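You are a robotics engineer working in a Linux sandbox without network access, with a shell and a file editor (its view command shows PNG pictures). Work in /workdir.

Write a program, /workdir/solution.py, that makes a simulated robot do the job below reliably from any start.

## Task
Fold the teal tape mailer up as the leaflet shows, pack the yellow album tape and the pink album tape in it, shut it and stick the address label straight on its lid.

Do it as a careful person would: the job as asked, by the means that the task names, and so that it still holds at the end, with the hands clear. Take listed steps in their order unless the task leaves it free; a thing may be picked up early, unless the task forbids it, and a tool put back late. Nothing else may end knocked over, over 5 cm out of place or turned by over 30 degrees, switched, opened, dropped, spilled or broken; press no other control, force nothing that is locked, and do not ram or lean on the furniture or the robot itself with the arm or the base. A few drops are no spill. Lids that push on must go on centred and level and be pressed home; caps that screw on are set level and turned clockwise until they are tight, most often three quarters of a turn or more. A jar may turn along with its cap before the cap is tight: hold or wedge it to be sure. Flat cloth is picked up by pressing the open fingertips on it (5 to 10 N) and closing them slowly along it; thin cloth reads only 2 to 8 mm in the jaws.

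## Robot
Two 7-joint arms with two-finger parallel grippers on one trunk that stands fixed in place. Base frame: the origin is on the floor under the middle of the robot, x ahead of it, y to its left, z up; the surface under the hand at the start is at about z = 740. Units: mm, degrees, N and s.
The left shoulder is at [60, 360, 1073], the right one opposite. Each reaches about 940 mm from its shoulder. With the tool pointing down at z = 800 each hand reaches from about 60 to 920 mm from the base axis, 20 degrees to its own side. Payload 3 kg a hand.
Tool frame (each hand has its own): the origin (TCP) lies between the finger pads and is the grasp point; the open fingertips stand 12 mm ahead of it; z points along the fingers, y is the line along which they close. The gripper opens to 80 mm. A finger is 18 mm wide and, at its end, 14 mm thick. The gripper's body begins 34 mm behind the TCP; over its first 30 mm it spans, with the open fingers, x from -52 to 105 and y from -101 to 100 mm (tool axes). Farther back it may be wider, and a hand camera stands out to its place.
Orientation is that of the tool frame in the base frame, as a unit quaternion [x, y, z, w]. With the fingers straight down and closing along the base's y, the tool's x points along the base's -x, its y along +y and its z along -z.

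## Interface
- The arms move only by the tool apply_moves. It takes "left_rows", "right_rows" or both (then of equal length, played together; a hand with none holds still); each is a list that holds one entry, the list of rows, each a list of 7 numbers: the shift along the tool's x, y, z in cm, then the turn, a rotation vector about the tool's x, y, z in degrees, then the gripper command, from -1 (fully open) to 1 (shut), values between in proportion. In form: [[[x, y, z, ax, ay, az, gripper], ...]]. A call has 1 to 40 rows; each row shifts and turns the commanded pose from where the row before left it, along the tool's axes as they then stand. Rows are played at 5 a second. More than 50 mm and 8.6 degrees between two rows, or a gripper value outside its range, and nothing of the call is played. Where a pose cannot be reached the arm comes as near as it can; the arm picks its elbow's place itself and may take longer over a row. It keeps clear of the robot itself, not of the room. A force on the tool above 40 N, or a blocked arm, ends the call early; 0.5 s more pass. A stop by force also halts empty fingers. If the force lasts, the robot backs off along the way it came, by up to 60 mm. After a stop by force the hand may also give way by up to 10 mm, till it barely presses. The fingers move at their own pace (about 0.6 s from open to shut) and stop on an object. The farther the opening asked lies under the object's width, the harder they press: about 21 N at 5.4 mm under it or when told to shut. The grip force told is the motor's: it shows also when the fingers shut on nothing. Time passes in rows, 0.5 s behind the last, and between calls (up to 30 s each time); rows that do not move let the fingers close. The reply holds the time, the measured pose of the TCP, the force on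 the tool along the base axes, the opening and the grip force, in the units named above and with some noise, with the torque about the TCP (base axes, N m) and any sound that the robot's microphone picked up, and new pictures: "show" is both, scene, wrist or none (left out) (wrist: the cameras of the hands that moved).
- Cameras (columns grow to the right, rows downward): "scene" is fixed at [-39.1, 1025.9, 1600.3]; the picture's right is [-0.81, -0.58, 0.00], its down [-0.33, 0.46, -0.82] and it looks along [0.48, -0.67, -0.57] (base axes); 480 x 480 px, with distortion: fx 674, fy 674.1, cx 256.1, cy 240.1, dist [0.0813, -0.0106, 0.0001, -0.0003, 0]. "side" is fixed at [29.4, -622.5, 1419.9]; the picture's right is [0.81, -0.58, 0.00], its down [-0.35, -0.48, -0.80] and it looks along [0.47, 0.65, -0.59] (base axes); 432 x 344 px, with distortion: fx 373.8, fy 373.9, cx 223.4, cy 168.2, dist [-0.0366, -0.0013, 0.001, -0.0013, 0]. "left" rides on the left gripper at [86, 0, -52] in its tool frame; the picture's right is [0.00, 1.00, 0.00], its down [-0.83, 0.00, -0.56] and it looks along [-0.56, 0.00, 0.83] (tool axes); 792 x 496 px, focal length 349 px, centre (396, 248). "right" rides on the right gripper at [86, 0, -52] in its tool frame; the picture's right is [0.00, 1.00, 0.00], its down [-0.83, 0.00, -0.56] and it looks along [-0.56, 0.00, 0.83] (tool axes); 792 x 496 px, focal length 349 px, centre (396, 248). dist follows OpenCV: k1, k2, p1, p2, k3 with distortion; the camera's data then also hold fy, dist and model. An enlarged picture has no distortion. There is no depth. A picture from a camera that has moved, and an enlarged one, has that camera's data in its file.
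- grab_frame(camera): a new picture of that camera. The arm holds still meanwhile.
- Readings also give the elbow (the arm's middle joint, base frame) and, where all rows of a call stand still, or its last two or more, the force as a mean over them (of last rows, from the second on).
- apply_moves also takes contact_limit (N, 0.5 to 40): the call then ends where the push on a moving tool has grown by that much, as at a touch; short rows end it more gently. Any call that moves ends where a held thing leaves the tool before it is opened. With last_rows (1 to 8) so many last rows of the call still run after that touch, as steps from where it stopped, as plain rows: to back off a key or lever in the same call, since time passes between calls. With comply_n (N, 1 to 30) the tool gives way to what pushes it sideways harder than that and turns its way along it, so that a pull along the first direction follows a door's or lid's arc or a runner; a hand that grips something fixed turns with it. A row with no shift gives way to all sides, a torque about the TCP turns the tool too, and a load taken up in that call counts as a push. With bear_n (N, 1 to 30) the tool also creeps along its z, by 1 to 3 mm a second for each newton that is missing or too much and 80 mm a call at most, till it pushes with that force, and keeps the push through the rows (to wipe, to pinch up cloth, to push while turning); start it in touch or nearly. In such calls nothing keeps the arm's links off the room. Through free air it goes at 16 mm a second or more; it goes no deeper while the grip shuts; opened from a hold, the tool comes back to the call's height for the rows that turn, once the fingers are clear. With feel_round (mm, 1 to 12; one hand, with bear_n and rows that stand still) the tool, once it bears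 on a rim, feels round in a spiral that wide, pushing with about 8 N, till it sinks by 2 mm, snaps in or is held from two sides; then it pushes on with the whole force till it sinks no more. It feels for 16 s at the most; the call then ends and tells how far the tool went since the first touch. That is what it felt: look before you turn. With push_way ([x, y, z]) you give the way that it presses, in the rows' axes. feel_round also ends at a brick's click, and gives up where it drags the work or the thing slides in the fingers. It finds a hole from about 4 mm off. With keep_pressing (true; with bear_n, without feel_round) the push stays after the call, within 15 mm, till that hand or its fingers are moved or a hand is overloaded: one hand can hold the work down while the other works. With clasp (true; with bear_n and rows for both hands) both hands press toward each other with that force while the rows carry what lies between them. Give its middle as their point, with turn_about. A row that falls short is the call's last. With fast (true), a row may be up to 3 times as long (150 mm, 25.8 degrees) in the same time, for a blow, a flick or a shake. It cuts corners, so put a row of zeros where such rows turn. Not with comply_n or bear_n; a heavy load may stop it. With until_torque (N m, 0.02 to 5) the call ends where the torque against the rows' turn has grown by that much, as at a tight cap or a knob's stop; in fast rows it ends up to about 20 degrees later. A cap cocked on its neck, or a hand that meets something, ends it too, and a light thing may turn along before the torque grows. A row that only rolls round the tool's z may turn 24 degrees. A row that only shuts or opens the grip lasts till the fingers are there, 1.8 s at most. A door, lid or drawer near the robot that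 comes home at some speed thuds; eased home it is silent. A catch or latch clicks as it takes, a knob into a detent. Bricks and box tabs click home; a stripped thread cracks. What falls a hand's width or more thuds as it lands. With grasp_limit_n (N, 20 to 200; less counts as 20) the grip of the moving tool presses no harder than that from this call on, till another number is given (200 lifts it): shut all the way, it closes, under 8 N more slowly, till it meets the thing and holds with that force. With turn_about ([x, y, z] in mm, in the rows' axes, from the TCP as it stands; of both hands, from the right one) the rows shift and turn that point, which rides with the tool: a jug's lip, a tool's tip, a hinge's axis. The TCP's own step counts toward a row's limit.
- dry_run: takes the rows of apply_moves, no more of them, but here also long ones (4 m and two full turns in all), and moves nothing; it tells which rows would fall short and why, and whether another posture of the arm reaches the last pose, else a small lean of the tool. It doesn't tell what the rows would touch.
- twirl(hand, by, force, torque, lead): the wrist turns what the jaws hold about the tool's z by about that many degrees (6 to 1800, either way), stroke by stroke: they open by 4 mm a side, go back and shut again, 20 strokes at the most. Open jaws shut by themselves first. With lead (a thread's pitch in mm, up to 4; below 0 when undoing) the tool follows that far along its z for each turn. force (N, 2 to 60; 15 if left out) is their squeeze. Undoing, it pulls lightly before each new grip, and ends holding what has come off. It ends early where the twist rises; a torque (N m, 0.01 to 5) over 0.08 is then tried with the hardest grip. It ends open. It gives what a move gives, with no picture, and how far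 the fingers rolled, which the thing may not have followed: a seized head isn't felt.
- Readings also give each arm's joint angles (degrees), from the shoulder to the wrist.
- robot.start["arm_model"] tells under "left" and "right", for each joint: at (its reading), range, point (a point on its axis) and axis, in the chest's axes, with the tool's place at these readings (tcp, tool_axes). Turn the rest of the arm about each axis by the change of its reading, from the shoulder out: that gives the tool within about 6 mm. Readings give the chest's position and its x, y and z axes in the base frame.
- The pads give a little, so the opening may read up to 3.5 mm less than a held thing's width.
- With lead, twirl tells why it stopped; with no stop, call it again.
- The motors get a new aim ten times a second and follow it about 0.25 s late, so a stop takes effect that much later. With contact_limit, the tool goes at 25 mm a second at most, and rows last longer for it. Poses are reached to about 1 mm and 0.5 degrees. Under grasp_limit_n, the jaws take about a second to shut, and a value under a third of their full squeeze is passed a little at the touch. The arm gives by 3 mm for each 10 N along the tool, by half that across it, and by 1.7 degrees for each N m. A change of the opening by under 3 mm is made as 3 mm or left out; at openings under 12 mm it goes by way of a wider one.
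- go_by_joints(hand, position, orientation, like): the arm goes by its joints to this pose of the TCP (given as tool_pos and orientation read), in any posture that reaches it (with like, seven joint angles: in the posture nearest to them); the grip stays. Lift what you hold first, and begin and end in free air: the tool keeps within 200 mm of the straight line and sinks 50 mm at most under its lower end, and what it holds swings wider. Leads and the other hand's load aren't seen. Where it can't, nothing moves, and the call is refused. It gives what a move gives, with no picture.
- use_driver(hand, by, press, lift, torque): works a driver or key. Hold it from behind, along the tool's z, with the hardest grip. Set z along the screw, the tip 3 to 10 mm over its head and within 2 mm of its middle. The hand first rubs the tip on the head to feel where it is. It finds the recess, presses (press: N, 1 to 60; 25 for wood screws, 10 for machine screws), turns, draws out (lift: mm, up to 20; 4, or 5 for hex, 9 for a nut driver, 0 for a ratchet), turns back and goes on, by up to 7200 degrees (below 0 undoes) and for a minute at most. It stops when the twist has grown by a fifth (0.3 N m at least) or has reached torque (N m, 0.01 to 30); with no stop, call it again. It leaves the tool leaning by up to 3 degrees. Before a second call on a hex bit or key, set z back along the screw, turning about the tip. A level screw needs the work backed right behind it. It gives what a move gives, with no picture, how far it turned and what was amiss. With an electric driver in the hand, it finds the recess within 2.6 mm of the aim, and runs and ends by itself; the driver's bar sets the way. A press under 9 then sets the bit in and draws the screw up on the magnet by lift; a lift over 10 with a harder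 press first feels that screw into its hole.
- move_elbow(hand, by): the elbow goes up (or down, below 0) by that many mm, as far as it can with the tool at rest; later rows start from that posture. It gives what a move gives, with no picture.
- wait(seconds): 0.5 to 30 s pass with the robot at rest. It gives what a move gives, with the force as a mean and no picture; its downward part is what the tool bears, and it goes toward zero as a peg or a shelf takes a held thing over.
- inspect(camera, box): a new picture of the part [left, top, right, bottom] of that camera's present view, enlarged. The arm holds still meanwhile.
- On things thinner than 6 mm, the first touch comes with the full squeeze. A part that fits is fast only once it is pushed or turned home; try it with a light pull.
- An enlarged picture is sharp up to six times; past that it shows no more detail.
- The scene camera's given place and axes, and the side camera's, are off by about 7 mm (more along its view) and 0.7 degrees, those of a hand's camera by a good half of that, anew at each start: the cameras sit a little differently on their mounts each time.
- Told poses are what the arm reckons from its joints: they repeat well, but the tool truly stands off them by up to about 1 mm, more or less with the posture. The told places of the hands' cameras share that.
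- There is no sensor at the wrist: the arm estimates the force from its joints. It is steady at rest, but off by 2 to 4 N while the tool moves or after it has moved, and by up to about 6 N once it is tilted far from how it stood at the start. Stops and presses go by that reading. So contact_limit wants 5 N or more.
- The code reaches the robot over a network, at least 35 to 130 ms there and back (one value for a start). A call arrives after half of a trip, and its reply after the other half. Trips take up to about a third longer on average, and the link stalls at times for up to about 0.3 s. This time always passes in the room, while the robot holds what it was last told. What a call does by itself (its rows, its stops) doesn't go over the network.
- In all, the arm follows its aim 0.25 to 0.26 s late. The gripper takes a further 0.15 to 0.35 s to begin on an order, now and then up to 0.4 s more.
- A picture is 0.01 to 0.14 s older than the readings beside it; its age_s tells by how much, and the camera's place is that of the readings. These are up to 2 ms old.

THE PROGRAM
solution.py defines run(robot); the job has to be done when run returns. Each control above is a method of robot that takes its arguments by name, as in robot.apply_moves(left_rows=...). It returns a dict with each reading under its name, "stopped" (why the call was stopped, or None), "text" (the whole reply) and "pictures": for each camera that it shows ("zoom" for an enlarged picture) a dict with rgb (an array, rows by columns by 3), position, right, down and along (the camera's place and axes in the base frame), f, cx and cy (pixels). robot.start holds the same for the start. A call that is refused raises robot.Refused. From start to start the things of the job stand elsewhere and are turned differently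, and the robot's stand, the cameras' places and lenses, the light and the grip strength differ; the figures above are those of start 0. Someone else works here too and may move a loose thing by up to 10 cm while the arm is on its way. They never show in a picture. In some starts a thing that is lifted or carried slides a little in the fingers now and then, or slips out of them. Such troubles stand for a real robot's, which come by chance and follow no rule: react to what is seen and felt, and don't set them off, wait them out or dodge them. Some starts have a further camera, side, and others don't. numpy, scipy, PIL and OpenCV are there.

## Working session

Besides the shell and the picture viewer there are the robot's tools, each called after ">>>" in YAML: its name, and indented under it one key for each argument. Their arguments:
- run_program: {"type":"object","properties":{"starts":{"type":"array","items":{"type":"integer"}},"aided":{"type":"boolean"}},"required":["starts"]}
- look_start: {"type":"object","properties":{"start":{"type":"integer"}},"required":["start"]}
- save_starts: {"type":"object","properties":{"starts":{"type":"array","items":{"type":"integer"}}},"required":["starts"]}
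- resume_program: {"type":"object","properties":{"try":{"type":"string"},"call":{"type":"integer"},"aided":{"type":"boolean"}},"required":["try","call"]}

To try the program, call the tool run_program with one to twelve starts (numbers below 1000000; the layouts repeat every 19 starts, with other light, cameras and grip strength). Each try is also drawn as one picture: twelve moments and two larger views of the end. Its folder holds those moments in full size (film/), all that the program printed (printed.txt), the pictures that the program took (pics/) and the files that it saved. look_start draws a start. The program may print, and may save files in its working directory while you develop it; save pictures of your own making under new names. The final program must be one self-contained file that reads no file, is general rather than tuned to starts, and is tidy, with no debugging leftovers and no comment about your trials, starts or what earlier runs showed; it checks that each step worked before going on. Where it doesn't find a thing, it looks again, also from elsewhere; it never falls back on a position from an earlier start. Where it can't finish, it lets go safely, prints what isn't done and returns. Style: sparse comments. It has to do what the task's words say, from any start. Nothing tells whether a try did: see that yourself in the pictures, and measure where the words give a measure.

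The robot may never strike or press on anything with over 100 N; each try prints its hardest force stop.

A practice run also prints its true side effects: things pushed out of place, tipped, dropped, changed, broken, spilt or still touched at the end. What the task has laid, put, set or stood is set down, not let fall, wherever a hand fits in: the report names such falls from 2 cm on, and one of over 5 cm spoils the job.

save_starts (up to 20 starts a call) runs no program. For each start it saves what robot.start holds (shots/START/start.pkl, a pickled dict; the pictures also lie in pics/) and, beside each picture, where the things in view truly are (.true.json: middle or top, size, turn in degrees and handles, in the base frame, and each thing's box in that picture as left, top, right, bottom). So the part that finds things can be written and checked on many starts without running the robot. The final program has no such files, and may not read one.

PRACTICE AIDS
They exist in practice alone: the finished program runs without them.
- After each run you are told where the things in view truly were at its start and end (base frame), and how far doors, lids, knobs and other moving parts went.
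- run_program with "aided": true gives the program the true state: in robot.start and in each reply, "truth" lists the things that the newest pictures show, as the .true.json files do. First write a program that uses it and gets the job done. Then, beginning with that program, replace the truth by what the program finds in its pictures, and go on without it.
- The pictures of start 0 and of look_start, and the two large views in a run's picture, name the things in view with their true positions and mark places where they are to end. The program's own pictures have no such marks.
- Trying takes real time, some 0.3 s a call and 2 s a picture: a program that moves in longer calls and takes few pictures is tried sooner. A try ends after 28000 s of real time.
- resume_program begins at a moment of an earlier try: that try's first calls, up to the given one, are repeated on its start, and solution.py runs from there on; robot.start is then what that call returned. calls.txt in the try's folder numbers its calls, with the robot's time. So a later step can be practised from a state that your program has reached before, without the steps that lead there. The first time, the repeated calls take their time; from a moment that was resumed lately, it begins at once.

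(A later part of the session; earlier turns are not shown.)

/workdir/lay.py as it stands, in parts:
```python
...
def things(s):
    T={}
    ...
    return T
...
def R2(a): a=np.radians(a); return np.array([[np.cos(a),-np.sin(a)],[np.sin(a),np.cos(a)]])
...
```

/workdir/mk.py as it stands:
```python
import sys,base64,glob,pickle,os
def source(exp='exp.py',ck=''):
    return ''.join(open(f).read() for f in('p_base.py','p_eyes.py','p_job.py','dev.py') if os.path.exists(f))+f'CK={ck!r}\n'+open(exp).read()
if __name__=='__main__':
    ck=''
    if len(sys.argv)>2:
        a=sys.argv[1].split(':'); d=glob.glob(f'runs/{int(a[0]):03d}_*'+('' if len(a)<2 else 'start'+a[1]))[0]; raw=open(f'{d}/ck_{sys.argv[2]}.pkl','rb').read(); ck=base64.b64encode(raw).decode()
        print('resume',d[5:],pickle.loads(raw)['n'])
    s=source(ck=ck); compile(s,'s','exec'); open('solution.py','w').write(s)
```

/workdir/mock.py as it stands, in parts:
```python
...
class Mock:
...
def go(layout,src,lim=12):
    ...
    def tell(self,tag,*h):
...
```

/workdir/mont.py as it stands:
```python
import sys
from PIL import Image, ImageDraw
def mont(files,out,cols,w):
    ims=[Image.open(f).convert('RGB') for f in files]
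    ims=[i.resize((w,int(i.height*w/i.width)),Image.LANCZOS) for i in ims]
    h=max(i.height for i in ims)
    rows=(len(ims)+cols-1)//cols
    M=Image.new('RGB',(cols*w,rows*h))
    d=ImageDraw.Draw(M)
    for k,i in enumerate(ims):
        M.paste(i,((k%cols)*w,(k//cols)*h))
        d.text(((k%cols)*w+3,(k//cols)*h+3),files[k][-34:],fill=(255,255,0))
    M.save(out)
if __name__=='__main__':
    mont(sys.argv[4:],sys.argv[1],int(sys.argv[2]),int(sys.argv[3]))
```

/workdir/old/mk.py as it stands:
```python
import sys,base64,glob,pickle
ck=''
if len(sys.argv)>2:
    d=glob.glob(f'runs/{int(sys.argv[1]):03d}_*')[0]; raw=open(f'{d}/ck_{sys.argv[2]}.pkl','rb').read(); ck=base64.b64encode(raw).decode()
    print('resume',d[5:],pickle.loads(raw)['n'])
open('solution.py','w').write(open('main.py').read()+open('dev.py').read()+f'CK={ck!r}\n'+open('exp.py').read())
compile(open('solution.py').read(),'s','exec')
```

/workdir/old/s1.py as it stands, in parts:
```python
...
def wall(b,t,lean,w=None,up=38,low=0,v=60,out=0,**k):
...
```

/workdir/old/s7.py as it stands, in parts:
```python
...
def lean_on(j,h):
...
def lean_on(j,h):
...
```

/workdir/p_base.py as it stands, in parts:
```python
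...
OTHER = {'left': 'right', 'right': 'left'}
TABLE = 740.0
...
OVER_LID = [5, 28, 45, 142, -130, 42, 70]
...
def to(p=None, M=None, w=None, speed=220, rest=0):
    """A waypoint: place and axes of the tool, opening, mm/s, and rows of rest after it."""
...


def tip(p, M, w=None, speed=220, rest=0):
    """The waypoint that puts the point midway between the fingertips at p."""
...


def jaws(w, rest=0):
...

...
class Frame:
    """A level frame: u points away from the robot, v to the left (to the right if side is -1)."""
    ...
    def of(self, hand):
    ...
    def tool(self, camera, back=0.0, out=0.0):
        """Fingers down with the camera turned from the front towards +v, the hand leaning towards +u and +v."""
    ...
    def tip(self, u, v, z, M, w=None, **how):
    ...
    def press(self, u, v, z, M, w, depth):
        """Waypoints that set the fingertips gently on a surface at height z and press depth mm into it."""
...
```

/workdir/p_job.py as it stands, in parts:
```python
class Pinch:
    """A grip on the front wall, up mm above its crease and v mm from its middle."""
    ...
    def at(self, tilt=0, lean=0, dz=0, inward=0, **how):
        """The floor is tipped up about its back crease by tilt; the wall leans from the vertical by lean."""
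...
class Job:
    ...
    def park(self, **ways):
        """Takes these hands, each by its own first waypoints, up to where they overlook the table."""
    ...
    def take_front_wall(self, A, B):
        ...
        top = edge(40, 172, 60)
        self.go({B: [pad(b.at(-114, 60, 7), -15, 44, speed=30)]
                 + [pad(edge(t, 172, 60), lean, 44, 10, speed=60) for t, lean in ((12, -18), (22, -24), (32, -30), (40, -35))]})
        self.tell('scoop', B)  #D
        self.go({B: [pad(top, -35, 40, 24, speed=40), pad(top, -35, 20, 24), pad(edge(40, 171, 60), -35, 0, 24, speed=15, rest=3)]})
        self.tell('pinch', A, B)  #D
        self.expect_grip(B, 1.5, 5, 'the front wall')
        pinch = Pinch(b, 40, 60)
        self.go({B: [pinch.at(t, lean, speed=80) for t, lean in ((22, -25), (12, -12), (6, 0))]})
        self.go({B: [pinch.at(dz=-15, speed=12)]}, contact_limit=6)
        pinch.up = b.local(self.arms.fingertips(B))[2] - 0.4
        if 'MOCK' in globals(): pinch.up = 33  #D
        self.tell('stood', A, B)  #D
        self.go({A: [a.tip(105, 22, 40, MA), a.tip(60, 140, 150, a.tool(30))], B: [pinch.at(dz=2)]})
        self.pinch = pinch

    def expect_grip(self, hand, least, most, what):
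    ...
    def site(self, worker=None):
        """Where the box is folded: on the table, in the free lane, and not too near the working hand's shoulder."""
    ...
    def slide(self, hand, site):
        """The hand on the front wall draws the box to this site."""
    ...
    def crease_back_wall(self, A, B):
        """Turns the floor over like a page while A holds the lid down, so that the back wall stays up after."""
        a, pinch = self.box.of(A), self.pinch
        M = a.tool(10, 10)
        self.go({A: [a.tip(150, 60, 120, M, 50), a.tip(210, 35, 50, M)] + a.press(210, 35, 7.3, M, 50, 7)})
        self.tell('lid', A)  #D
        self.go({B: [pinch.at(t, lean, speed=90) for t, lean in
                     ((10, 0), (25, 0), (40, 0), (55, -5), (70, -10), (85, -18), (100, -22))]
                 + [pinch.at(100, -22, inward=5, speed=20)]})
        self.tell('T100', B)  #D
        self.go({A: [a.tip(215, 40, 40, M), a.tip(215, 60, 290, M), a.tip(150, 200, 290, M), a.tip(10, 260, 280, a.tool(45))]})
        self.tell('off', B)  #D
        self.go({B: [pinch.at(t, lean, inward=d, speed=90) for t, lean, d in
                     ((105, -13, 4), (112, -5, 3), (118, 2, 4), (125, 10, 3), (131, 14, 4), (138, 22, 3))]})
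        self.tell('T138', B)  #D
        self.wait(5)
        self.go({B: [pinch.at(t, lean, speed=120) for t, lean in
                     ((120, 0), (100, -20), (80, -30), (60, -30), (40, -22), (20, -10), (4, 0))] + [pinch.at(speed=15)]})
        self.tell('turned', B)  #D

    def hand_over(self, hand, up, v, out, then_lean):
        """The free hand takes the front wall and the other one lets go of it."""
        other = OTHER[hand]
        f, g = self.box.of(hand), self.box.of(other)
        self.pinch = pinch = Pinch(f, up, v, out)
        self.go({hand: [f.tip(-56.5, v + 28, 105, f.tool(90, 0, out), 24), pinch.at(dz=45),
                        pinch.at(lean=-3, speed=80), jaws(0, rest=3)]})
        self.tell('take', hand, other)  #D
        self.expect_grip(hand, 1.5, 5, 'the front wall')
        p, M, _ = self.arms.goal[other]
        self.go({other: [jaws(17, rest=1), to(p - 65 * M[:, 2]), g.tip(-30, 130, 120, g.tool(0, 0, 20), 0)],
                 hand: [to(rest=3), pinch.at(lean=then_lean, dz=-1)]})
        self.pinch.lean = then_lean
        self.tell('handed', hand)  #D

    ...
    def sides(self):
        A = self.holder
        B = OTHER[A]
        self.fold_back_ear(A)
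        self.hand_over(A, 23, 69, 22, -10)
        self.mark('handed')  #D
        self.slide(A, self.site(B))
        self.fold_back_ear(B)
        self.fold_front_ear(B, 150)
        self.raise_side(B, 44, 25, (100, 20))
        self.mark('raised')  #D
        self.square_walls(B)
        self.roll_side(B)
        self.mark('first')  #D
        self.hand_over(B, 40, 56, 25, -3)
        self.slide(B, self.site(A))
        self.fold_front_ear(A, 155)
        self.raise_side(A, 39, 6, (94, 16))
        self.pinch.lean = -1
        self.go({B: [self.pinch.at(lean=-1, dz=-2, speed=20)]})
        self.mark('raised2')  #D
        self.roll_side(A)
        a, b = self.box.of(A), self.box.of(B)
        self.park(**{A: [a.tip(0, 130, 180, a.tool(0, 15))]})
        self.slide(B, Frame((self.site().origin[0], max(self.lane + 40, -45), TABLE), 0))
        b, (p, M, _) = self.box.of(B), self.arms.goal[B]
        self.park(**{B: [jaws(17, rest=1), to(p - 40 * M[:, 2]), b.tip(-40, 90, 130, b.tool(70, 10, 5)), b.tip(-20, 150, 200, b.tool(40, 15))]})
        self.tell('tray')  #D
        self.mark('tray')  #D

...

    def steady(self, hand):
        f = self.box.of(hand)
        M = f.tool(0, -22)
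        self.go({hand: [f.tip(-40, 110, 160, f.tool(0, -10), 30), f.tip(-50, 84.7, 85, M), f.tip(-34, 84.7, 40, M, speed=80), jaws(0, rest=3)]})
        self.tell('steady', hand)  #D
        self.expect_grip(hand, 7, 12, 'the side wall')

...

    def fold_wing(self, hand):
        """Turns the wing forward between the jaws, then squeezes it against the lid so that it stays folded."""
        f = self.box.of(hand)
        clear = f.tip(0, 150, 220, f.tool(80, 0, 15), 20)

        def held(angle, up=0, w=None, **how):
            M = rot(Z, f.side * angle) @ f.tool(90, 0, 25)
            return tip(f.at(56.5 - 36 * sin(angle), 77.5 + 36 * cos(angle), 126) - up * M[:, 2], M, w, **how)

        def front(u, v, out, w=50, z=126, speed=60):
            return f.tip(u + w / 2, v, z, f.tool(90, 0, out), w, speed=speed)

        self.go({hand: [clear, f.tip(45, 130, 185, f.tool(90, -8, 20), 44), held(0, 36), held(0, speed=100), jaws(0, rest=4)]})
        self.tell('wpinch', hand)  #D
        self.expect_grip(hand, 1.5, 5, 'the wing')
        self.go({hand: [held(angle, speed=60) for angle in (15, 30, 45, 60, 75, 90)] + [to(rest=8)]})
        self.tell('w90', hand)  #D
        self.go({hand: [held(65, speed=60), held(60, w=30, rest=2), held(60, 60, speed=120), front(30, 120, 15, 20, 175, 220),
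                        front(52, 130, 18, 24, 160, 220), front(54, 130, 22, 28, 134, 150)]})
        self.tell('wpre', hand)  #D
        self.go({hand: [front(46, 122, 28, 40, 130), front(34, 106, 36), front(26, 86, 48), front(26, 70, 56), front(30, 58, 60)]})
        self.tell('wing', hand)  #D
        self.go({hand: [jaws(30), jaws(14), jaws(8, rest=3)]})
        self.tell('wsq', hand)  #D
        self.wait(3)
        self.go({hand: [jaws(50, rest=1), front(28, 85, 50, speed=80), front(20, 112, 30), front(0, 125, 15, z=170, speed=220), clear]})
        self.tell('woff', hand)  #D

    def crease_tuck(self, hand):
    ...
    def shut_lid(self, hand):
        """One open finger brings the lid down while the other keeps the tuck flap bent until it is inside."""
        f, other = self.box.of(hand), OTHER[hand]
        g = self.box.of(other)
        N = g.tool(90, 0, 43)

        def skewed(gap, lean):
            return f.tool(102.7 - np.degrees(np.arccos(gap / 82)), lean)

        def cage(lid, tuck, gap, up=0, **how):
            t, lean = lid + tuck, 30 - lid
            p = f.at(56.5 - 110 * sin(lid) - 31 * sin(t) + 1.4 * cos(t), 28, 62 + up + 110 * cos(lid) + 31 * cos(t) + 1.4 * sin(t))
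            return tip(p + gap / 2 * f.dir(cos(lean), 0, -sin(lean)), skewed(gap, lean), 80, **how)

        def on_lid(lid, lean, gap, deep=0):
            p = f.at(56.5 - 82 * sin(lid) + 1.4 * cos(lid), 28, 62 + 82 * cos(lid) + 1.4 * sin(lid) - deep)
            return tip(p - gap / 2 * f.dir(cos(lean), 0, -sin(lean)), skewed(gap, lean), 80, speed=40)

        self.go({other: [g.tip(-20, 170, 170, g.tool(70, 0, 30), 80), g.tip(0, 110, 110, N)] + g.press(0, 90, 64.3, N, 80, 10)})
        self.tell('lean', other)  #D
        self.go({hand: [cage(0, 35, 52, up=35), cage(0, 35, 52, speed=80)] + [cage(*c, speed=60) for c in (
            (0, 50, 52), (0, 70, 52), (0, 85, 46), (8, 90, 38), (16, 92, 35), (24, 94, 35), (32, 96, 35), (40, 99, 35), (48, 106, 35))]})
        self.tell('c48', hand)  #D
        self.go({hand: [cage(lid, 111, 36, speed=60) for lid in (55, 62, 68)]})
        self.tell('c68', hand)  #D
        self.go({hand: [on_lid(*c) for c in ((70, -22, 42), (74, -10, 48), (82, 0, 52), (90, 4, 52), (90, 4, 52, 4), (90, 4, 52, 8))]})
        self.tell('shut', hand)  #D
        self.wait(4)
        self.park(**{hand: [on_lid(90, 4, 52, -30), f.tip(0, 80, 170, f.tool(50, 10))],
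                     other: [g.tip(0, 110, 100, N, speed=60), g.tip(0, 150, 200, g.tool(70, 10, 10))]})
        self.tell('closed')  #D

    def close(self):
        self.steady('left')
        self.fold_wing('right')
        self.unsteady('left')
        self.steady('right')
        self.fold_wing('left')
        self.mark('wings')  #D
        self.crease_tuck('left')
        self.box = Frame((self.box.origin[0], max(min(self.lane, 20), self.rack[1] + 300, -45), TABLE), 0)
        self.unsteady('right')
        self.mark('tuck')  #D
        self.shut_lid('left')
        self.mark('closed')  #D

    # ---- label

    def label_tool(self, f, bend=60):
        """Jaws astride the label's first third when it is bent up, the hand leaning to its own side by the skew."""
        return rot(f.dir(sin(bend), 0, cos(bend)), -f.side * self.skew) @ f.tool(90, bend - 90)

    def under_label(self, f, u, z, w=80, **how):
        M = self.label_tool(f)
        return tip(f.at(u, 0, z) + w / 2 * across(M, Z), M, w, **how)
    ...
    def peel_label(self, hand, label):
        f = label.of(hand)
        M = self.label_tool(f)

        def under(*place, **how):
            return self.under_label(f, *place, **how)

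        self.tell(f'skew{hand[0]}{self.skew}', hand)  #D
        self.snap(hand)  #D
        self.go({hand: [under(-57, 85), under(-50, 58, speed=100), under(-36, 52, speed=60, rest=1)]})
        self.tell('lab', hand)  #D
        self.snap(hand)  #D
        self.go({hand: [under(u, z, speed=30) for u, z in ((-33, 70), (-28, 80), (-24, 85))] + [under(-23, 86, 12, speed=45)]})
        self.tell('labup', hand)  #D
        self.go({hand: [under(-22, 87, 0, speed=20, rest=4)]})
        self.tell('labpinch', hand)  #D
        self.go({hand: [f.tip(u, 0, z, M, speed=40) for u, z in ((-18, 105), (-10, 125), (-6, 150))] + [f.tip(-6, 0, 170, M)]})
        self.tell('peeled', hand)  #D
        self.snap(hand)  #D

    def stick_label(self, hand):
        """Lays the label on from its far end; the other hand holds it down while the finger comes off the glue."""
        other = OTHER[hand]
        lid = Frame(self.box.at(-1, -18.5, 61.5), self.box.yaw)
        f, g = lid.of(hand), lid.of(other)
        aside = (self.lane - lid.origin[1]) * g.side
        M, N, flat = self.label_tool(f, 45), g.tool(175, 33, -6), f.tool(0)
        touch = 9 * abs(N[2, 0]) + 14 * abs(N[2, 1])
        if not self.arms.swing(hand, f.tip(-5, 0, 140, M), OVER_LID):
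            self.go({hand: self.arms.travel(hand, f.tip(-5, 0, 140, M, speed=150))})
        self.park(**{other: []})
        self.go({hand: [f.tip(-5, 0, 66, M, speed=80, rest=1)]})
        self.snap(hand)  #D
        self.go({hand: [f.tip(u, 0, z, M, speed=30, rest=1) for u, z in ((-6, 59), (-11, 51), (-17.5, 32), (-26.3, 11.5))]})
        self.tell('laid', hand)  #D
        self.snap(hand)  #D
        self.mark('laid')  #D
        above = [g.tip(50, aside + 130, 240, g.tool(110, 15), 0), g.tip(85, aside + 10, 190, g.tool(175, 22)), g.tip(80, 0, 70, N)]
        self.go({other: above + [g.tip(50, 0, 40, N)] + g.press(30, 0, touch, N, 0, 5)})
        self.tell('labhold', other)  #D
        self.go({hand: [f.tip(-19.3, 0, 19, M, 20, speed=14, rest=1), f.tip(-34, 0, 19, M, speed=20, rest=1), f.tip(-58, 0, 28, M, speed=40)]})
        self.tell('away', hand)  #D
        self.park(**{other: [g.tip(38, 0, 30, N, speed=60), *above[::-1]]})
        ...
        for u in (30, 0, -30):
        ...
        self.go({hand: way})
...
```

```bash
cd /workdir; cp p_job.py old/p_job_080.py; python3 - <<'E'
s=open('p_job.py').read()
s=s.replace("""        self.go({B: [pinch.at(t, lean, speed=80) for t, lean in ((22, -25), (12, -12), (6, 0))]})
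        self.go({B: [pinch.at(dz=-15, speed=12)]}, contact_limit=6)
""","""        self.go({B: [pinch.at(t, lean, speed=80) for t, lean in ((22, -25), (12, -12), (4, 0))] + [pinch.at(dz=-13, speed=14, rest=2)]})
""")
s=s.replace("""    def hand_over(self, hand, up, v, out, then_lean):
        \"\"\"The free hand takes the front wall and the other one lets go of it.\"\"\"
        other = OTHER[hand]
        f, g = self.box.of(hand), self.box.of(other)
        self.pinch = pinch = Pinch(f, up, v, out)
        self.go({hand: [f.tip(-56.5, v + 28, 105, f.tool(90, 0, out), 24), pinch.at(dz=45),
                        pinch.at(lean=-3, speed=80), jaws(0, rest=3)]})
        self.tell('take', hand, other)  #D
        self.expect_grip(hand, 1.5, 5, 'the front wall')
        p, M, _ = self.arms.goal[other]
        self.go({other: [jaws(17, rest=1), to(p - 65 * M[:, 2]), g.tip(-30, 130, 120, g.tool(0, 0, 20), 0)],
                 hand: [to(rest=3), pinch.at(lean=then_lean, dz=-1)]})
""","""    def hold_wall(self, hand, up, v, out, lean):
        f = self.box.of(hand)
        self.pinch = pinch = Pinch(f, up, v, out)
        self.go({hand: [f.tip(-56.5, v + 28, 105, f.tool(90, 0, out), 24), pinch.at(dz=45),
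                        pinch.at(lean=lean, speed=80), jaws(0, rest=3)]})
        self.tell('take', hand)  #D
        self.expect_grip(hand, 1.5, 5, 'the front wall')

    def off_wall(self, hand, by):
        p, M, _ = self.arms.goal[hand]
        return [jaws(17, rest=1), to(p - by * M[:, 2])]

    def hand_over(self, hand, up, v, out, then_lean):
        \"\"\"The free hand takes the front wall and the other one lets go of it.\"\"\"
        other = OTHER[hand]
        g = self.box.of(other)
        self.hold_wall(hand, up, v, out, -3)
        self.go({other: self.off_wall(other, 65) + [g.tip(-30, 130, 120, g.tool(0, 0, 20), 0)],
                 hand: [to(rest=3), self.pinch.at(lean=then_lean, dz=-1)]})
""")
s=s.replace("""        self.slide(B, Frame((self.site().origin[0], max(self.lane + 40, -45), TABLE), 0))
        b, (p, M, _) = self.box.of(B), self.arms.goal[B]
        self.park(**{B: [jaws(17, rest=1), to(p - 40 * M[:, 2]), b.tip(-40, 90, 130, b.tool(70, 10, 5)), b.tip(-20, 150, 200, b.tool(40, 15))]})
""","""        self.slide(B, Frame((self.site().origin[0], max(min(self.lane, 20), self.rack[1] + 300, -45), TABLE), 0))
        b = self.box.of(B)
        if 'MOCK' in globals(): mock_lid(self)  #D
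        self.park(**{B: self.off_wall(B, 40) + [b.tip(-62, 90, 130, b.tool(70, 5, 10)), b.tip(-50, 150, 200, b.tool(30, 15))]})
""")
a=s.index("    def steady(self, hand):"); b=s.index("    def fold_wing")
s=s[:a]+'''    def lean_on(self, hand):
        """Holds the box down by one double wall."""
        f = self.box.of(hand)
        M = f.tool(90, 0, 43)
        self.go({hand: [f.tip(-20, 170, 170, f.tool(70, 0, 30), 80), f.tip(0, 110, 110, M)] + f.press(0, 90, 64.3, M, 80, 10)})
        self.tell('lean', hand)  #D

'''+s[b:]
s=s.replace("""        g = self.box.of(other)
        N = g.tool(90, 0, 43)

        def skewed""","""        g = self.box.of(other)

        def skewed""")
s=s.replace("""        self.go({other: [g.tip(-20, 170, 170, g.tool(70, 0, 30), 80), g.tip(0, 110, 110, N)] + g.press(0, 90, 64.3, N, 80, 10)})
        self.tell('lean', other)  #D
""","")
s=s.replace("other: [g.tip(0, 110, 100, N, speed=60),","other: [g.tip(0, 110, 100, g.tool(90, 0, 43), speed=60),")
a=s.index("    def close(self):"); b=s.index("    # ---- label")
s=s[:a]+'''    def close(self):
        f = self.box.of('left')
        self.go({'left': [f.tip(-60, 120, 170, f.tool(60, 5, 10), 24)]})
        self.hold_wall('left', 44, 56, 22, -1)
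        if 'MOCK' in globals(): MOCK.extra.clear()  #D
        self.fold_wing('right')
        self.lean_on('right')
        self.go({'left': self.off_wall('left', 50) + [f.tip(-60, 110, 150, f.tool(85, 0, 15))]})
        self.tell('let go')  #D
        self.fold_wing('left')
        self.mark('wings')  #D
        self.crease_tuck('left')
        self.mark('tuck')  #D
        self.shut_lid('left')
        self.mark('closed')  #D

'''+s[b:]
s=s.replace("+ [f.tip(-6, 0, 170, M)]})","+ [f.tip(-6, 0, 215, M, speed=150)]})")
s=s.replace("f.tip(-5, 0, 140, M), OVER_LID","f.tip(-5, 0, 160, M), OVER_LID").replace("f.tip(-5, 0, 140, M, speed=150)","f.tip(-5, 0, 160, M, speed=150)")
open('p_job.py','w').write(s)
s=open('dev.py').read()
s+='''def mock_lid(j):
    f=j.box
    MOCK.extra['lid']=np.array([f.at(u,v,z) for u in(55,58) for v,z in((-77,62),(77,62),(-129,105),(129,105),(-129,148),(129,148),(-73,228),(73,228))])
'''
open('dev.py','w').write(s)
E
cat sites.py e_full.py > exp.py; time ONLY="tray tape in out take wpinch w90 wpre wing wsq woff lean let tuck bent palm creased c48 c68 shut closed peeled laid" LIM=4 python3 mock.py exp.py | cut -c1-330
```

```text
in | R:lid body [19x 0]
out | R:lid body [19x 0]
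wpinch | R:pickup body [3:2 5 9:2 16]
wpre | R:pickup body [5:4 16:4]
wing | R j2 [7:2 10:2 12:2]
wing' | L j2 [7:4 10:4 12:4]
peeled | nearL  [13:-3 17:-28]
real	0m55.466s
user	1m43.793s
sys	0m0.309s
```

```bash
cd /workdir; python3 - <<'E'
s=open('p_job.py').read()
s=s.replace("""        self.slide(B, Frame((self.site().origin[0], max(min(self.lane, 20), self.rack[1] + 300, -45), TABLE), 0))
""","""        self.slide(B, Frame((self.site().origin[0], max(self.lane + 40, -45), TABLE), 0))
""")
s=s.replace("""        self.fold_wing('right')
        self.lean_on('right')
""","""        self.fold_wing('right')
        self.slide('left', Frame((self.site().origin[0], max(min(self.lane, 20), self.rack[1] + 300, -45), TABLE), 0))
        self.lean_on('right')
        f = self.box.of('left')
""")
open('p_job.py','w').write(s)
E
time ONLY="tray tape take slid wpinch w90 wpre wing wsq woff lean let tuck bent palm creased c48 c68 shut closed peeled laid labhold stuck" LIM=6 python3 mock.py exp.py | cut -c1-330
```

```text
wing | R j2 [15x 0:5]
wing' | L j2 [12x 0:6]
laid | Jl:labelfe f+ [3:4]
peeled | nearL  [13:-3 17:-28]
slid'' | nearR  [15:4]
real	0m57.609s
user	1m47.984s
sys	0m0.195s
```

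```bash
cd /workdir; d=data/080_start7; python3 mont.py v/a.png 2 792 $d/005_left.png $d/006_right.png $d/009_left.png $d/010_right.png $d/016_right.png $d/017_left.png $d/112_left.png $d/113_right.png; python3 -c "
from lay import *
for s in (0,3):
    T=things(s); print([ (n,t.get('centre'),t.get('size'),t.get('yaw'),t.get('tilt')) for n,t in T.items() if 'teal' not in n])
for s in range(19):
    T=things(s); h=T['tape holder']; R=R2(h['yaw'])
    print(s,h['centre'][:2],h['yaw'],[((np.array(T[c+' album tape']['centre'][:2])-h['centre'][:2])@R).round().tolist()+[T[c+' album tape']['yaw']-h['yaw']] for c in('yellow','pink')], T['address label']['centre'][:2],T['address label']['yaw'])
"
```

```text
[('yellow album tape', [468.0, -349.0, 783.0], [109.0, 70.0, 17.0], -136.0, 90), ('pink album tape', [516.0, -400.0, 783.0], [109.0, 70.0, 17.0], -136.0, 90), ('address label', [470.0, 382.0, 815.0], [60.0, 90.0, 0.0], -85.0, 0), ('tape holder', [492.0, -375.0, 751.0], [120.0, 125.0, 22.0], -136.0, 0), ('mailer leaflet', [766.0, 390.0, 873.0], [420.0, 193.0, 265.0], -88.0, 0), ('label feeder', [508.0, 385.0, 777.0], [120.0, 118.0, 75.0], -85.0, 0)]
[('yellow album tape', [397.0, -316.0, 783.0], [109.0, 70.0, 17.0], -99.0, 90), ('pink album tape', [466.0, -327.0, 783.0], [109.0, 70.0, 17.0], -99.0, 90), ('address label', [374.0, 387.0, 815.0], [60.0, 90.0, 0.0], -125.0, 0), ('pickup leaflet', [676.0, -370.0, 873.0], [420.0, 193.0, 265.0], 90.0, 0), ('mailer leaflet', [650.0, 381.0, 873.0], [420.0, 193.0, 265.0], -89.0, 0), ('power tube', [485.0, -507.0, 794.0], [33.0, 33.0, 88.0], -90.0, 0), ('tape holder', [431.0, -321.0, 751.0], [120.0, 125.0, 22.0], -99.0, 0), ('preamp tube', [420.0, -507.0, 780.0], [22.0, 22.0, 55.0], -90.0, 0), ('rectifier tube', [485.0, -565.0, 788.0],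 [33.0, 33.0, 76.0], -90.0, 0)]
0 [492.0, -375.0] -136.0 [[-1.0, -35.0, 0.0], [0.0, 35.0, 0.0]] [470.0, 382.0] -85.0
1 [531.0, -316.0] -42.0 [[0.0, -35.0, 0.0], [-0.0, 36.0, 0.0]] [562.0, 399.0] -76.0
2 [490.0, -413.0] 100.0 [[-0.0, -36.0, 0.0], [-0.0, 35.0, 0.0]] [462.0, 330.0] -60.0
3 [431.0, -321.0] -99.0 [[0.0, -34.0, 0.0], [0.0, 36.0, 0.0]] [374.0, 387.0] -125.0
4 [459.0, -380.0] 172.0 [[-0.0, -35.0, 0.0], [0.0, 35.0, 0.0]] [415.0, 279.0] -87.0
5 [415.0, -297.0] 147.0 [[-0.0, -35.0, 0.0], [1.0, 35.0, 0.0]] [355.0, 348.0] -74.0
6 [580.0, -308.0] 160.0 [[-0.0, -34.0, 0.0], [-0.0, 35.0, 0.0]] [482.0, 345.0] -93.0
7 [584.0, -422.0] 167.0 [[-0.0, -35.0, 0.0], [0.0, 35.0, 0.0]] [498.0, 280.0] -104.0
8 [473.0, -369.0] 144.0 [[-1.0, -35.0, 0.0], [-0.0, 36.0, 0.0]] [394.0, 393.0] -93.0
9 [460.0, -374.0] 2.0 [[-0.0, -35.0, 0.0], [-1.0, 35.0, 0.0]] [395.0, 273.0] -90.0
10 [598.0, -382.0] 94.0 [[1.0, -35.0, 0.0], [-1.0, 35.0, 0.0]] [546.0, 353.0] -122.0
11 [519.0, -294.0] 139.0 [[-0.0, -35.0, 0.0], [-0.0, 35.0, 0.0]] [489.0, 433.0] -112.0
12 [604.0, -236.0] -109.0 [[-1.0, -35.0, 0.0], [-0.0, 35.0, 0.0]] [545.0, 454.0] -82.0
13 [568.0, -384.0] 18.0 [[0.0, -35.0, 0.0], [0.0, 36.0, 0.0]] [460.0, 348.0] -95.0Traceback (most recent call last):
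  File "<string>", line 6, in <module>
    T=things(s); h=T['tape holder']; R=R2(h['yaw'])
                   ~^^^^^^^^^^^^^^^
KeyError: 'tape holder'
```

View /workdir/v/a.png

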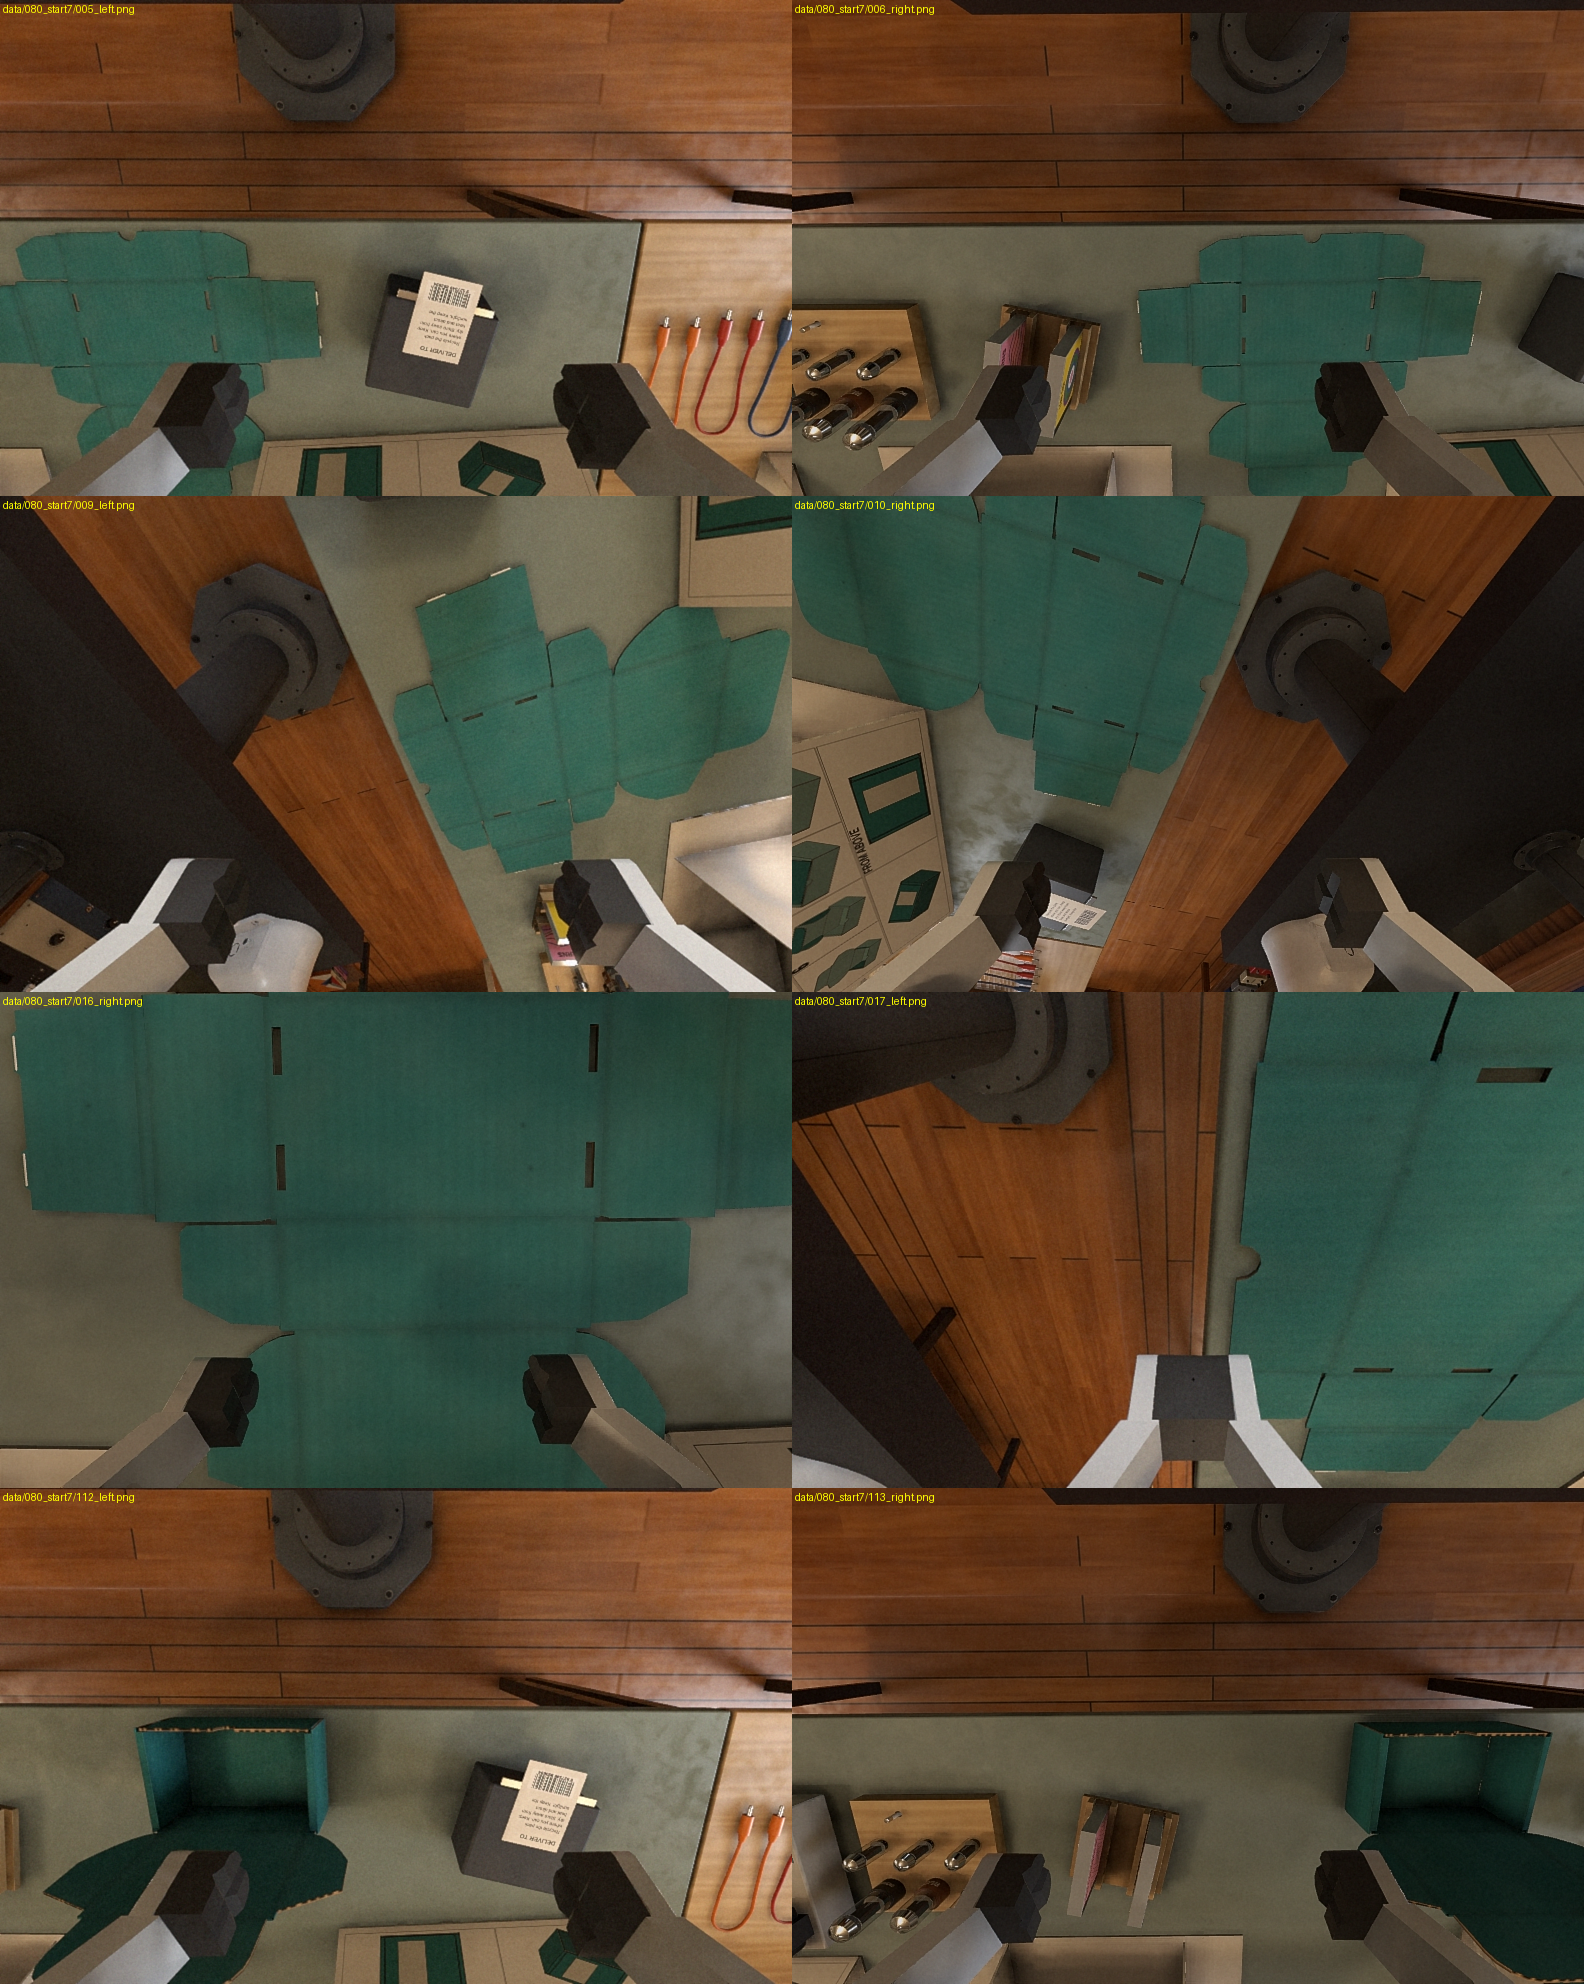

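```bash
cd /workdir; d=data/080_start7; e=data/080_start3; ls $e | grep png | tr '\n' ' '; python3 mont.py v/a.png 3 600 $d/116_right.png $d/118_right.png $d/120_right.png $d/123_right.png $d/124_left.png $d/128_left.png $d/129_right.png $d/146_left.png $d/147_right.png $(ls $e/*_right.png | sed -n '5,7p')
```

```text
000_left.png 000_right.png 000_scene.png 000_side.png 005_left.png 006_right.png 009_left.png 010_right.png 016_left.png 017_right.png 113_left.png 114_right.png 117_right.png 119_right.png 121_right.png 124_right.png 125_left.png 129_left.png 130_right.png 132_right.png 134_right.png 136_right.png 140_right.png 141_left.png 147_left.png 148_right.png 
```

View /workdir/v/a.png

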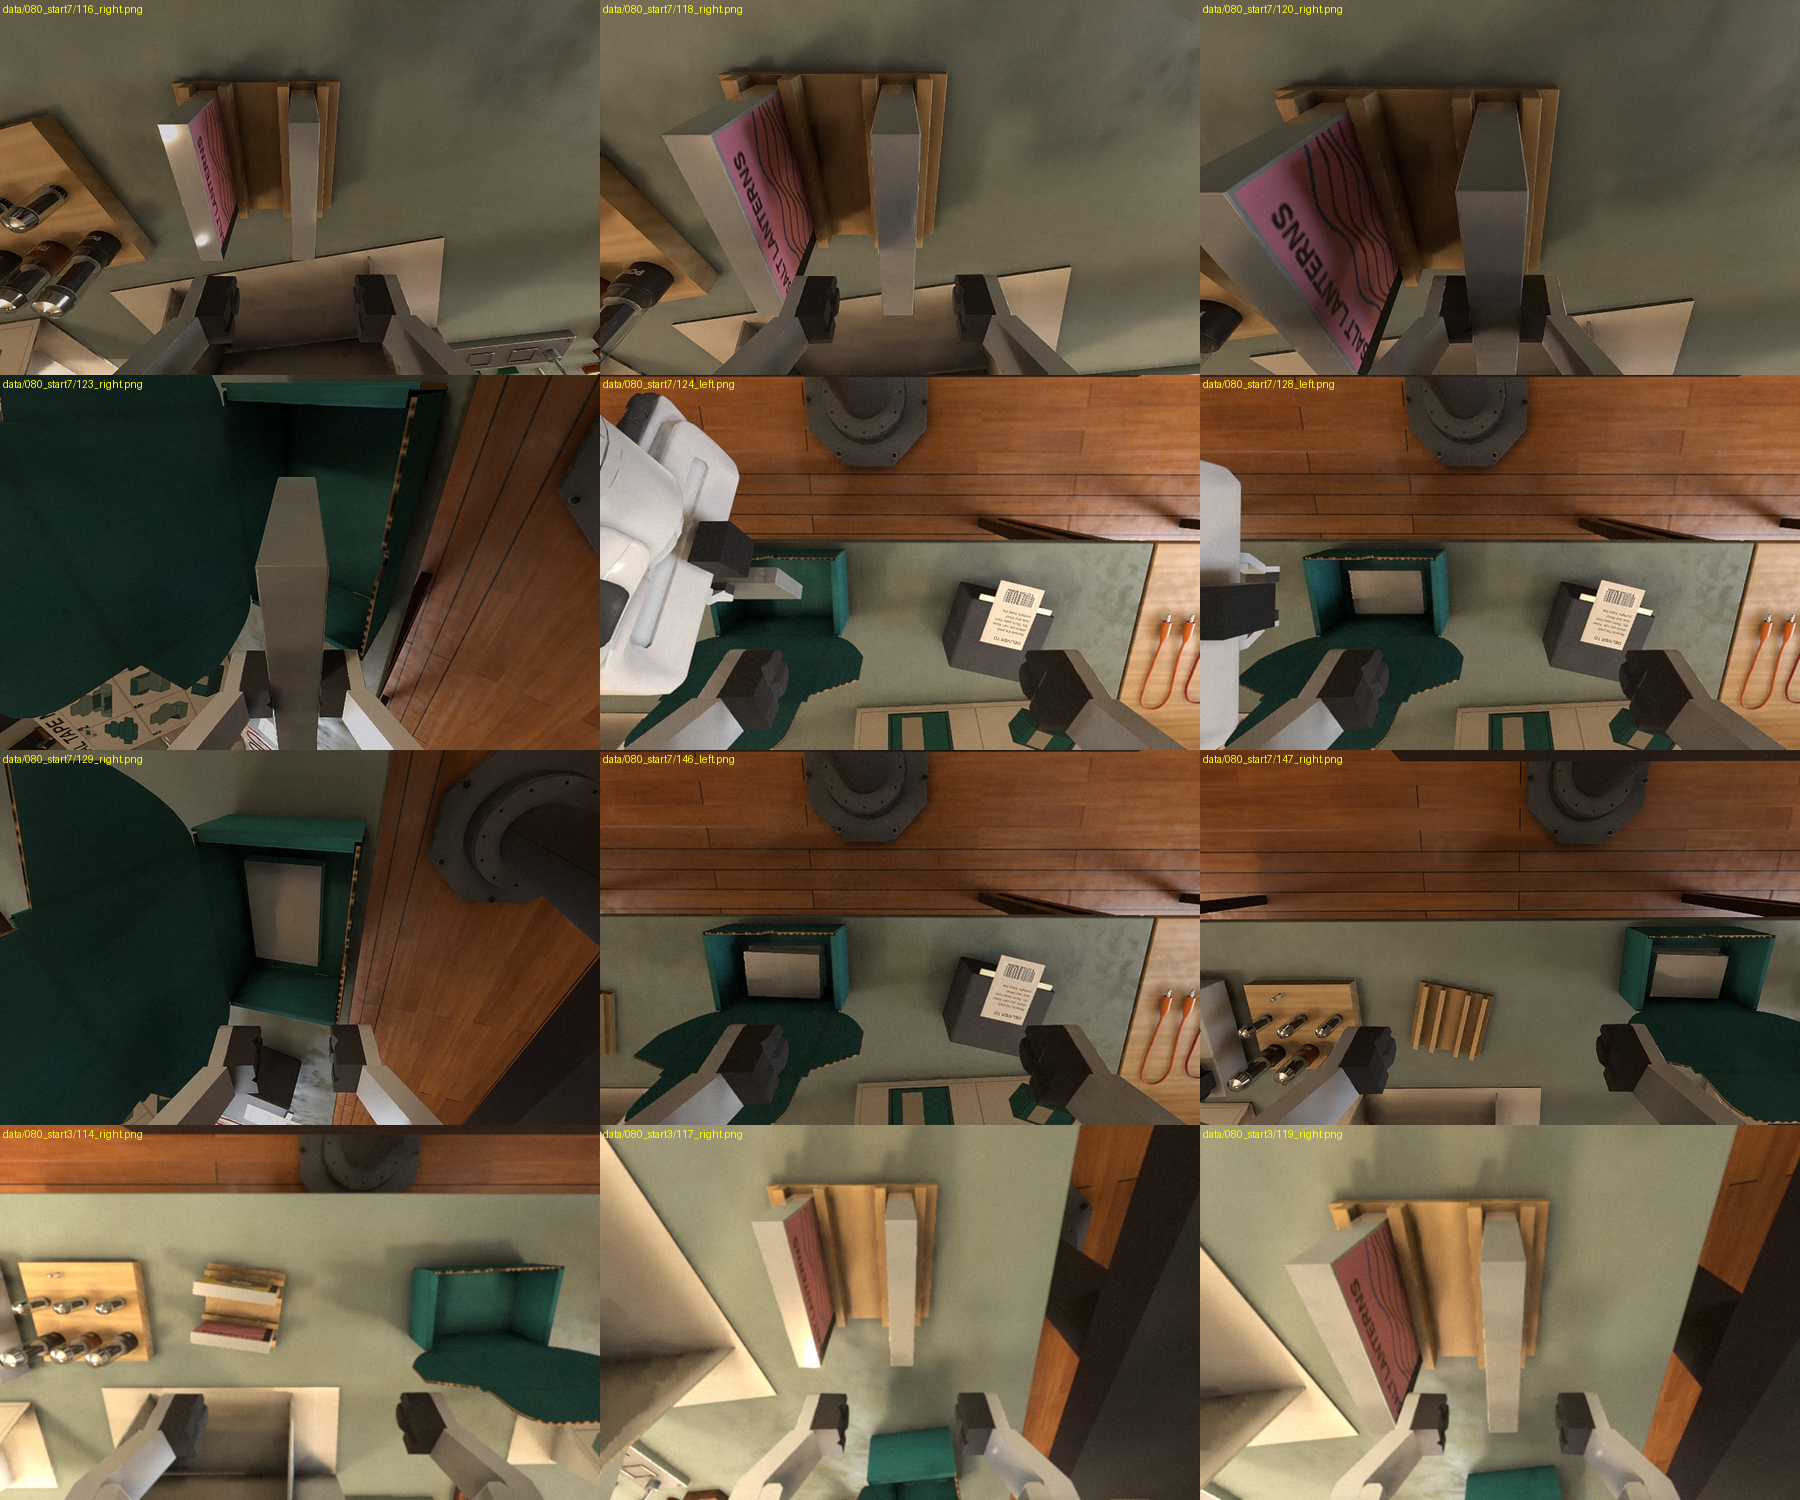

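```bash
cd /workdir; python3 - <<'E'
s=open('p_job.py').read()
s=s.replace("""        self.go({hand: [f.tip(-5, 0, 66, M, speed=80, rest=1)]})
        self.snap(hand)  #D""","""        self.snap(hand, other)  #D
        self.go({hand: [f.tip(-5, 0, 66, M, speed=80, rest=1)]})
        self.snap(hand, other)  #D""")
s=s.replace("""        self.tell('turned', B)  #D
""","""        self.tell('turned', B)  #D
        self.snap(A)  #D
""")
s=s.replace("""        self.tell('laid', hand)  #D
        self.snap(hand)  #D""","""        self.tell('laid', hand)  #D
        self.snap(hand, other)  #D""")
open('p_job.py','w').write(s)
E
cat sites.py e_full.py > exp.py; python3 mk.py
```

```text
(no output)
```

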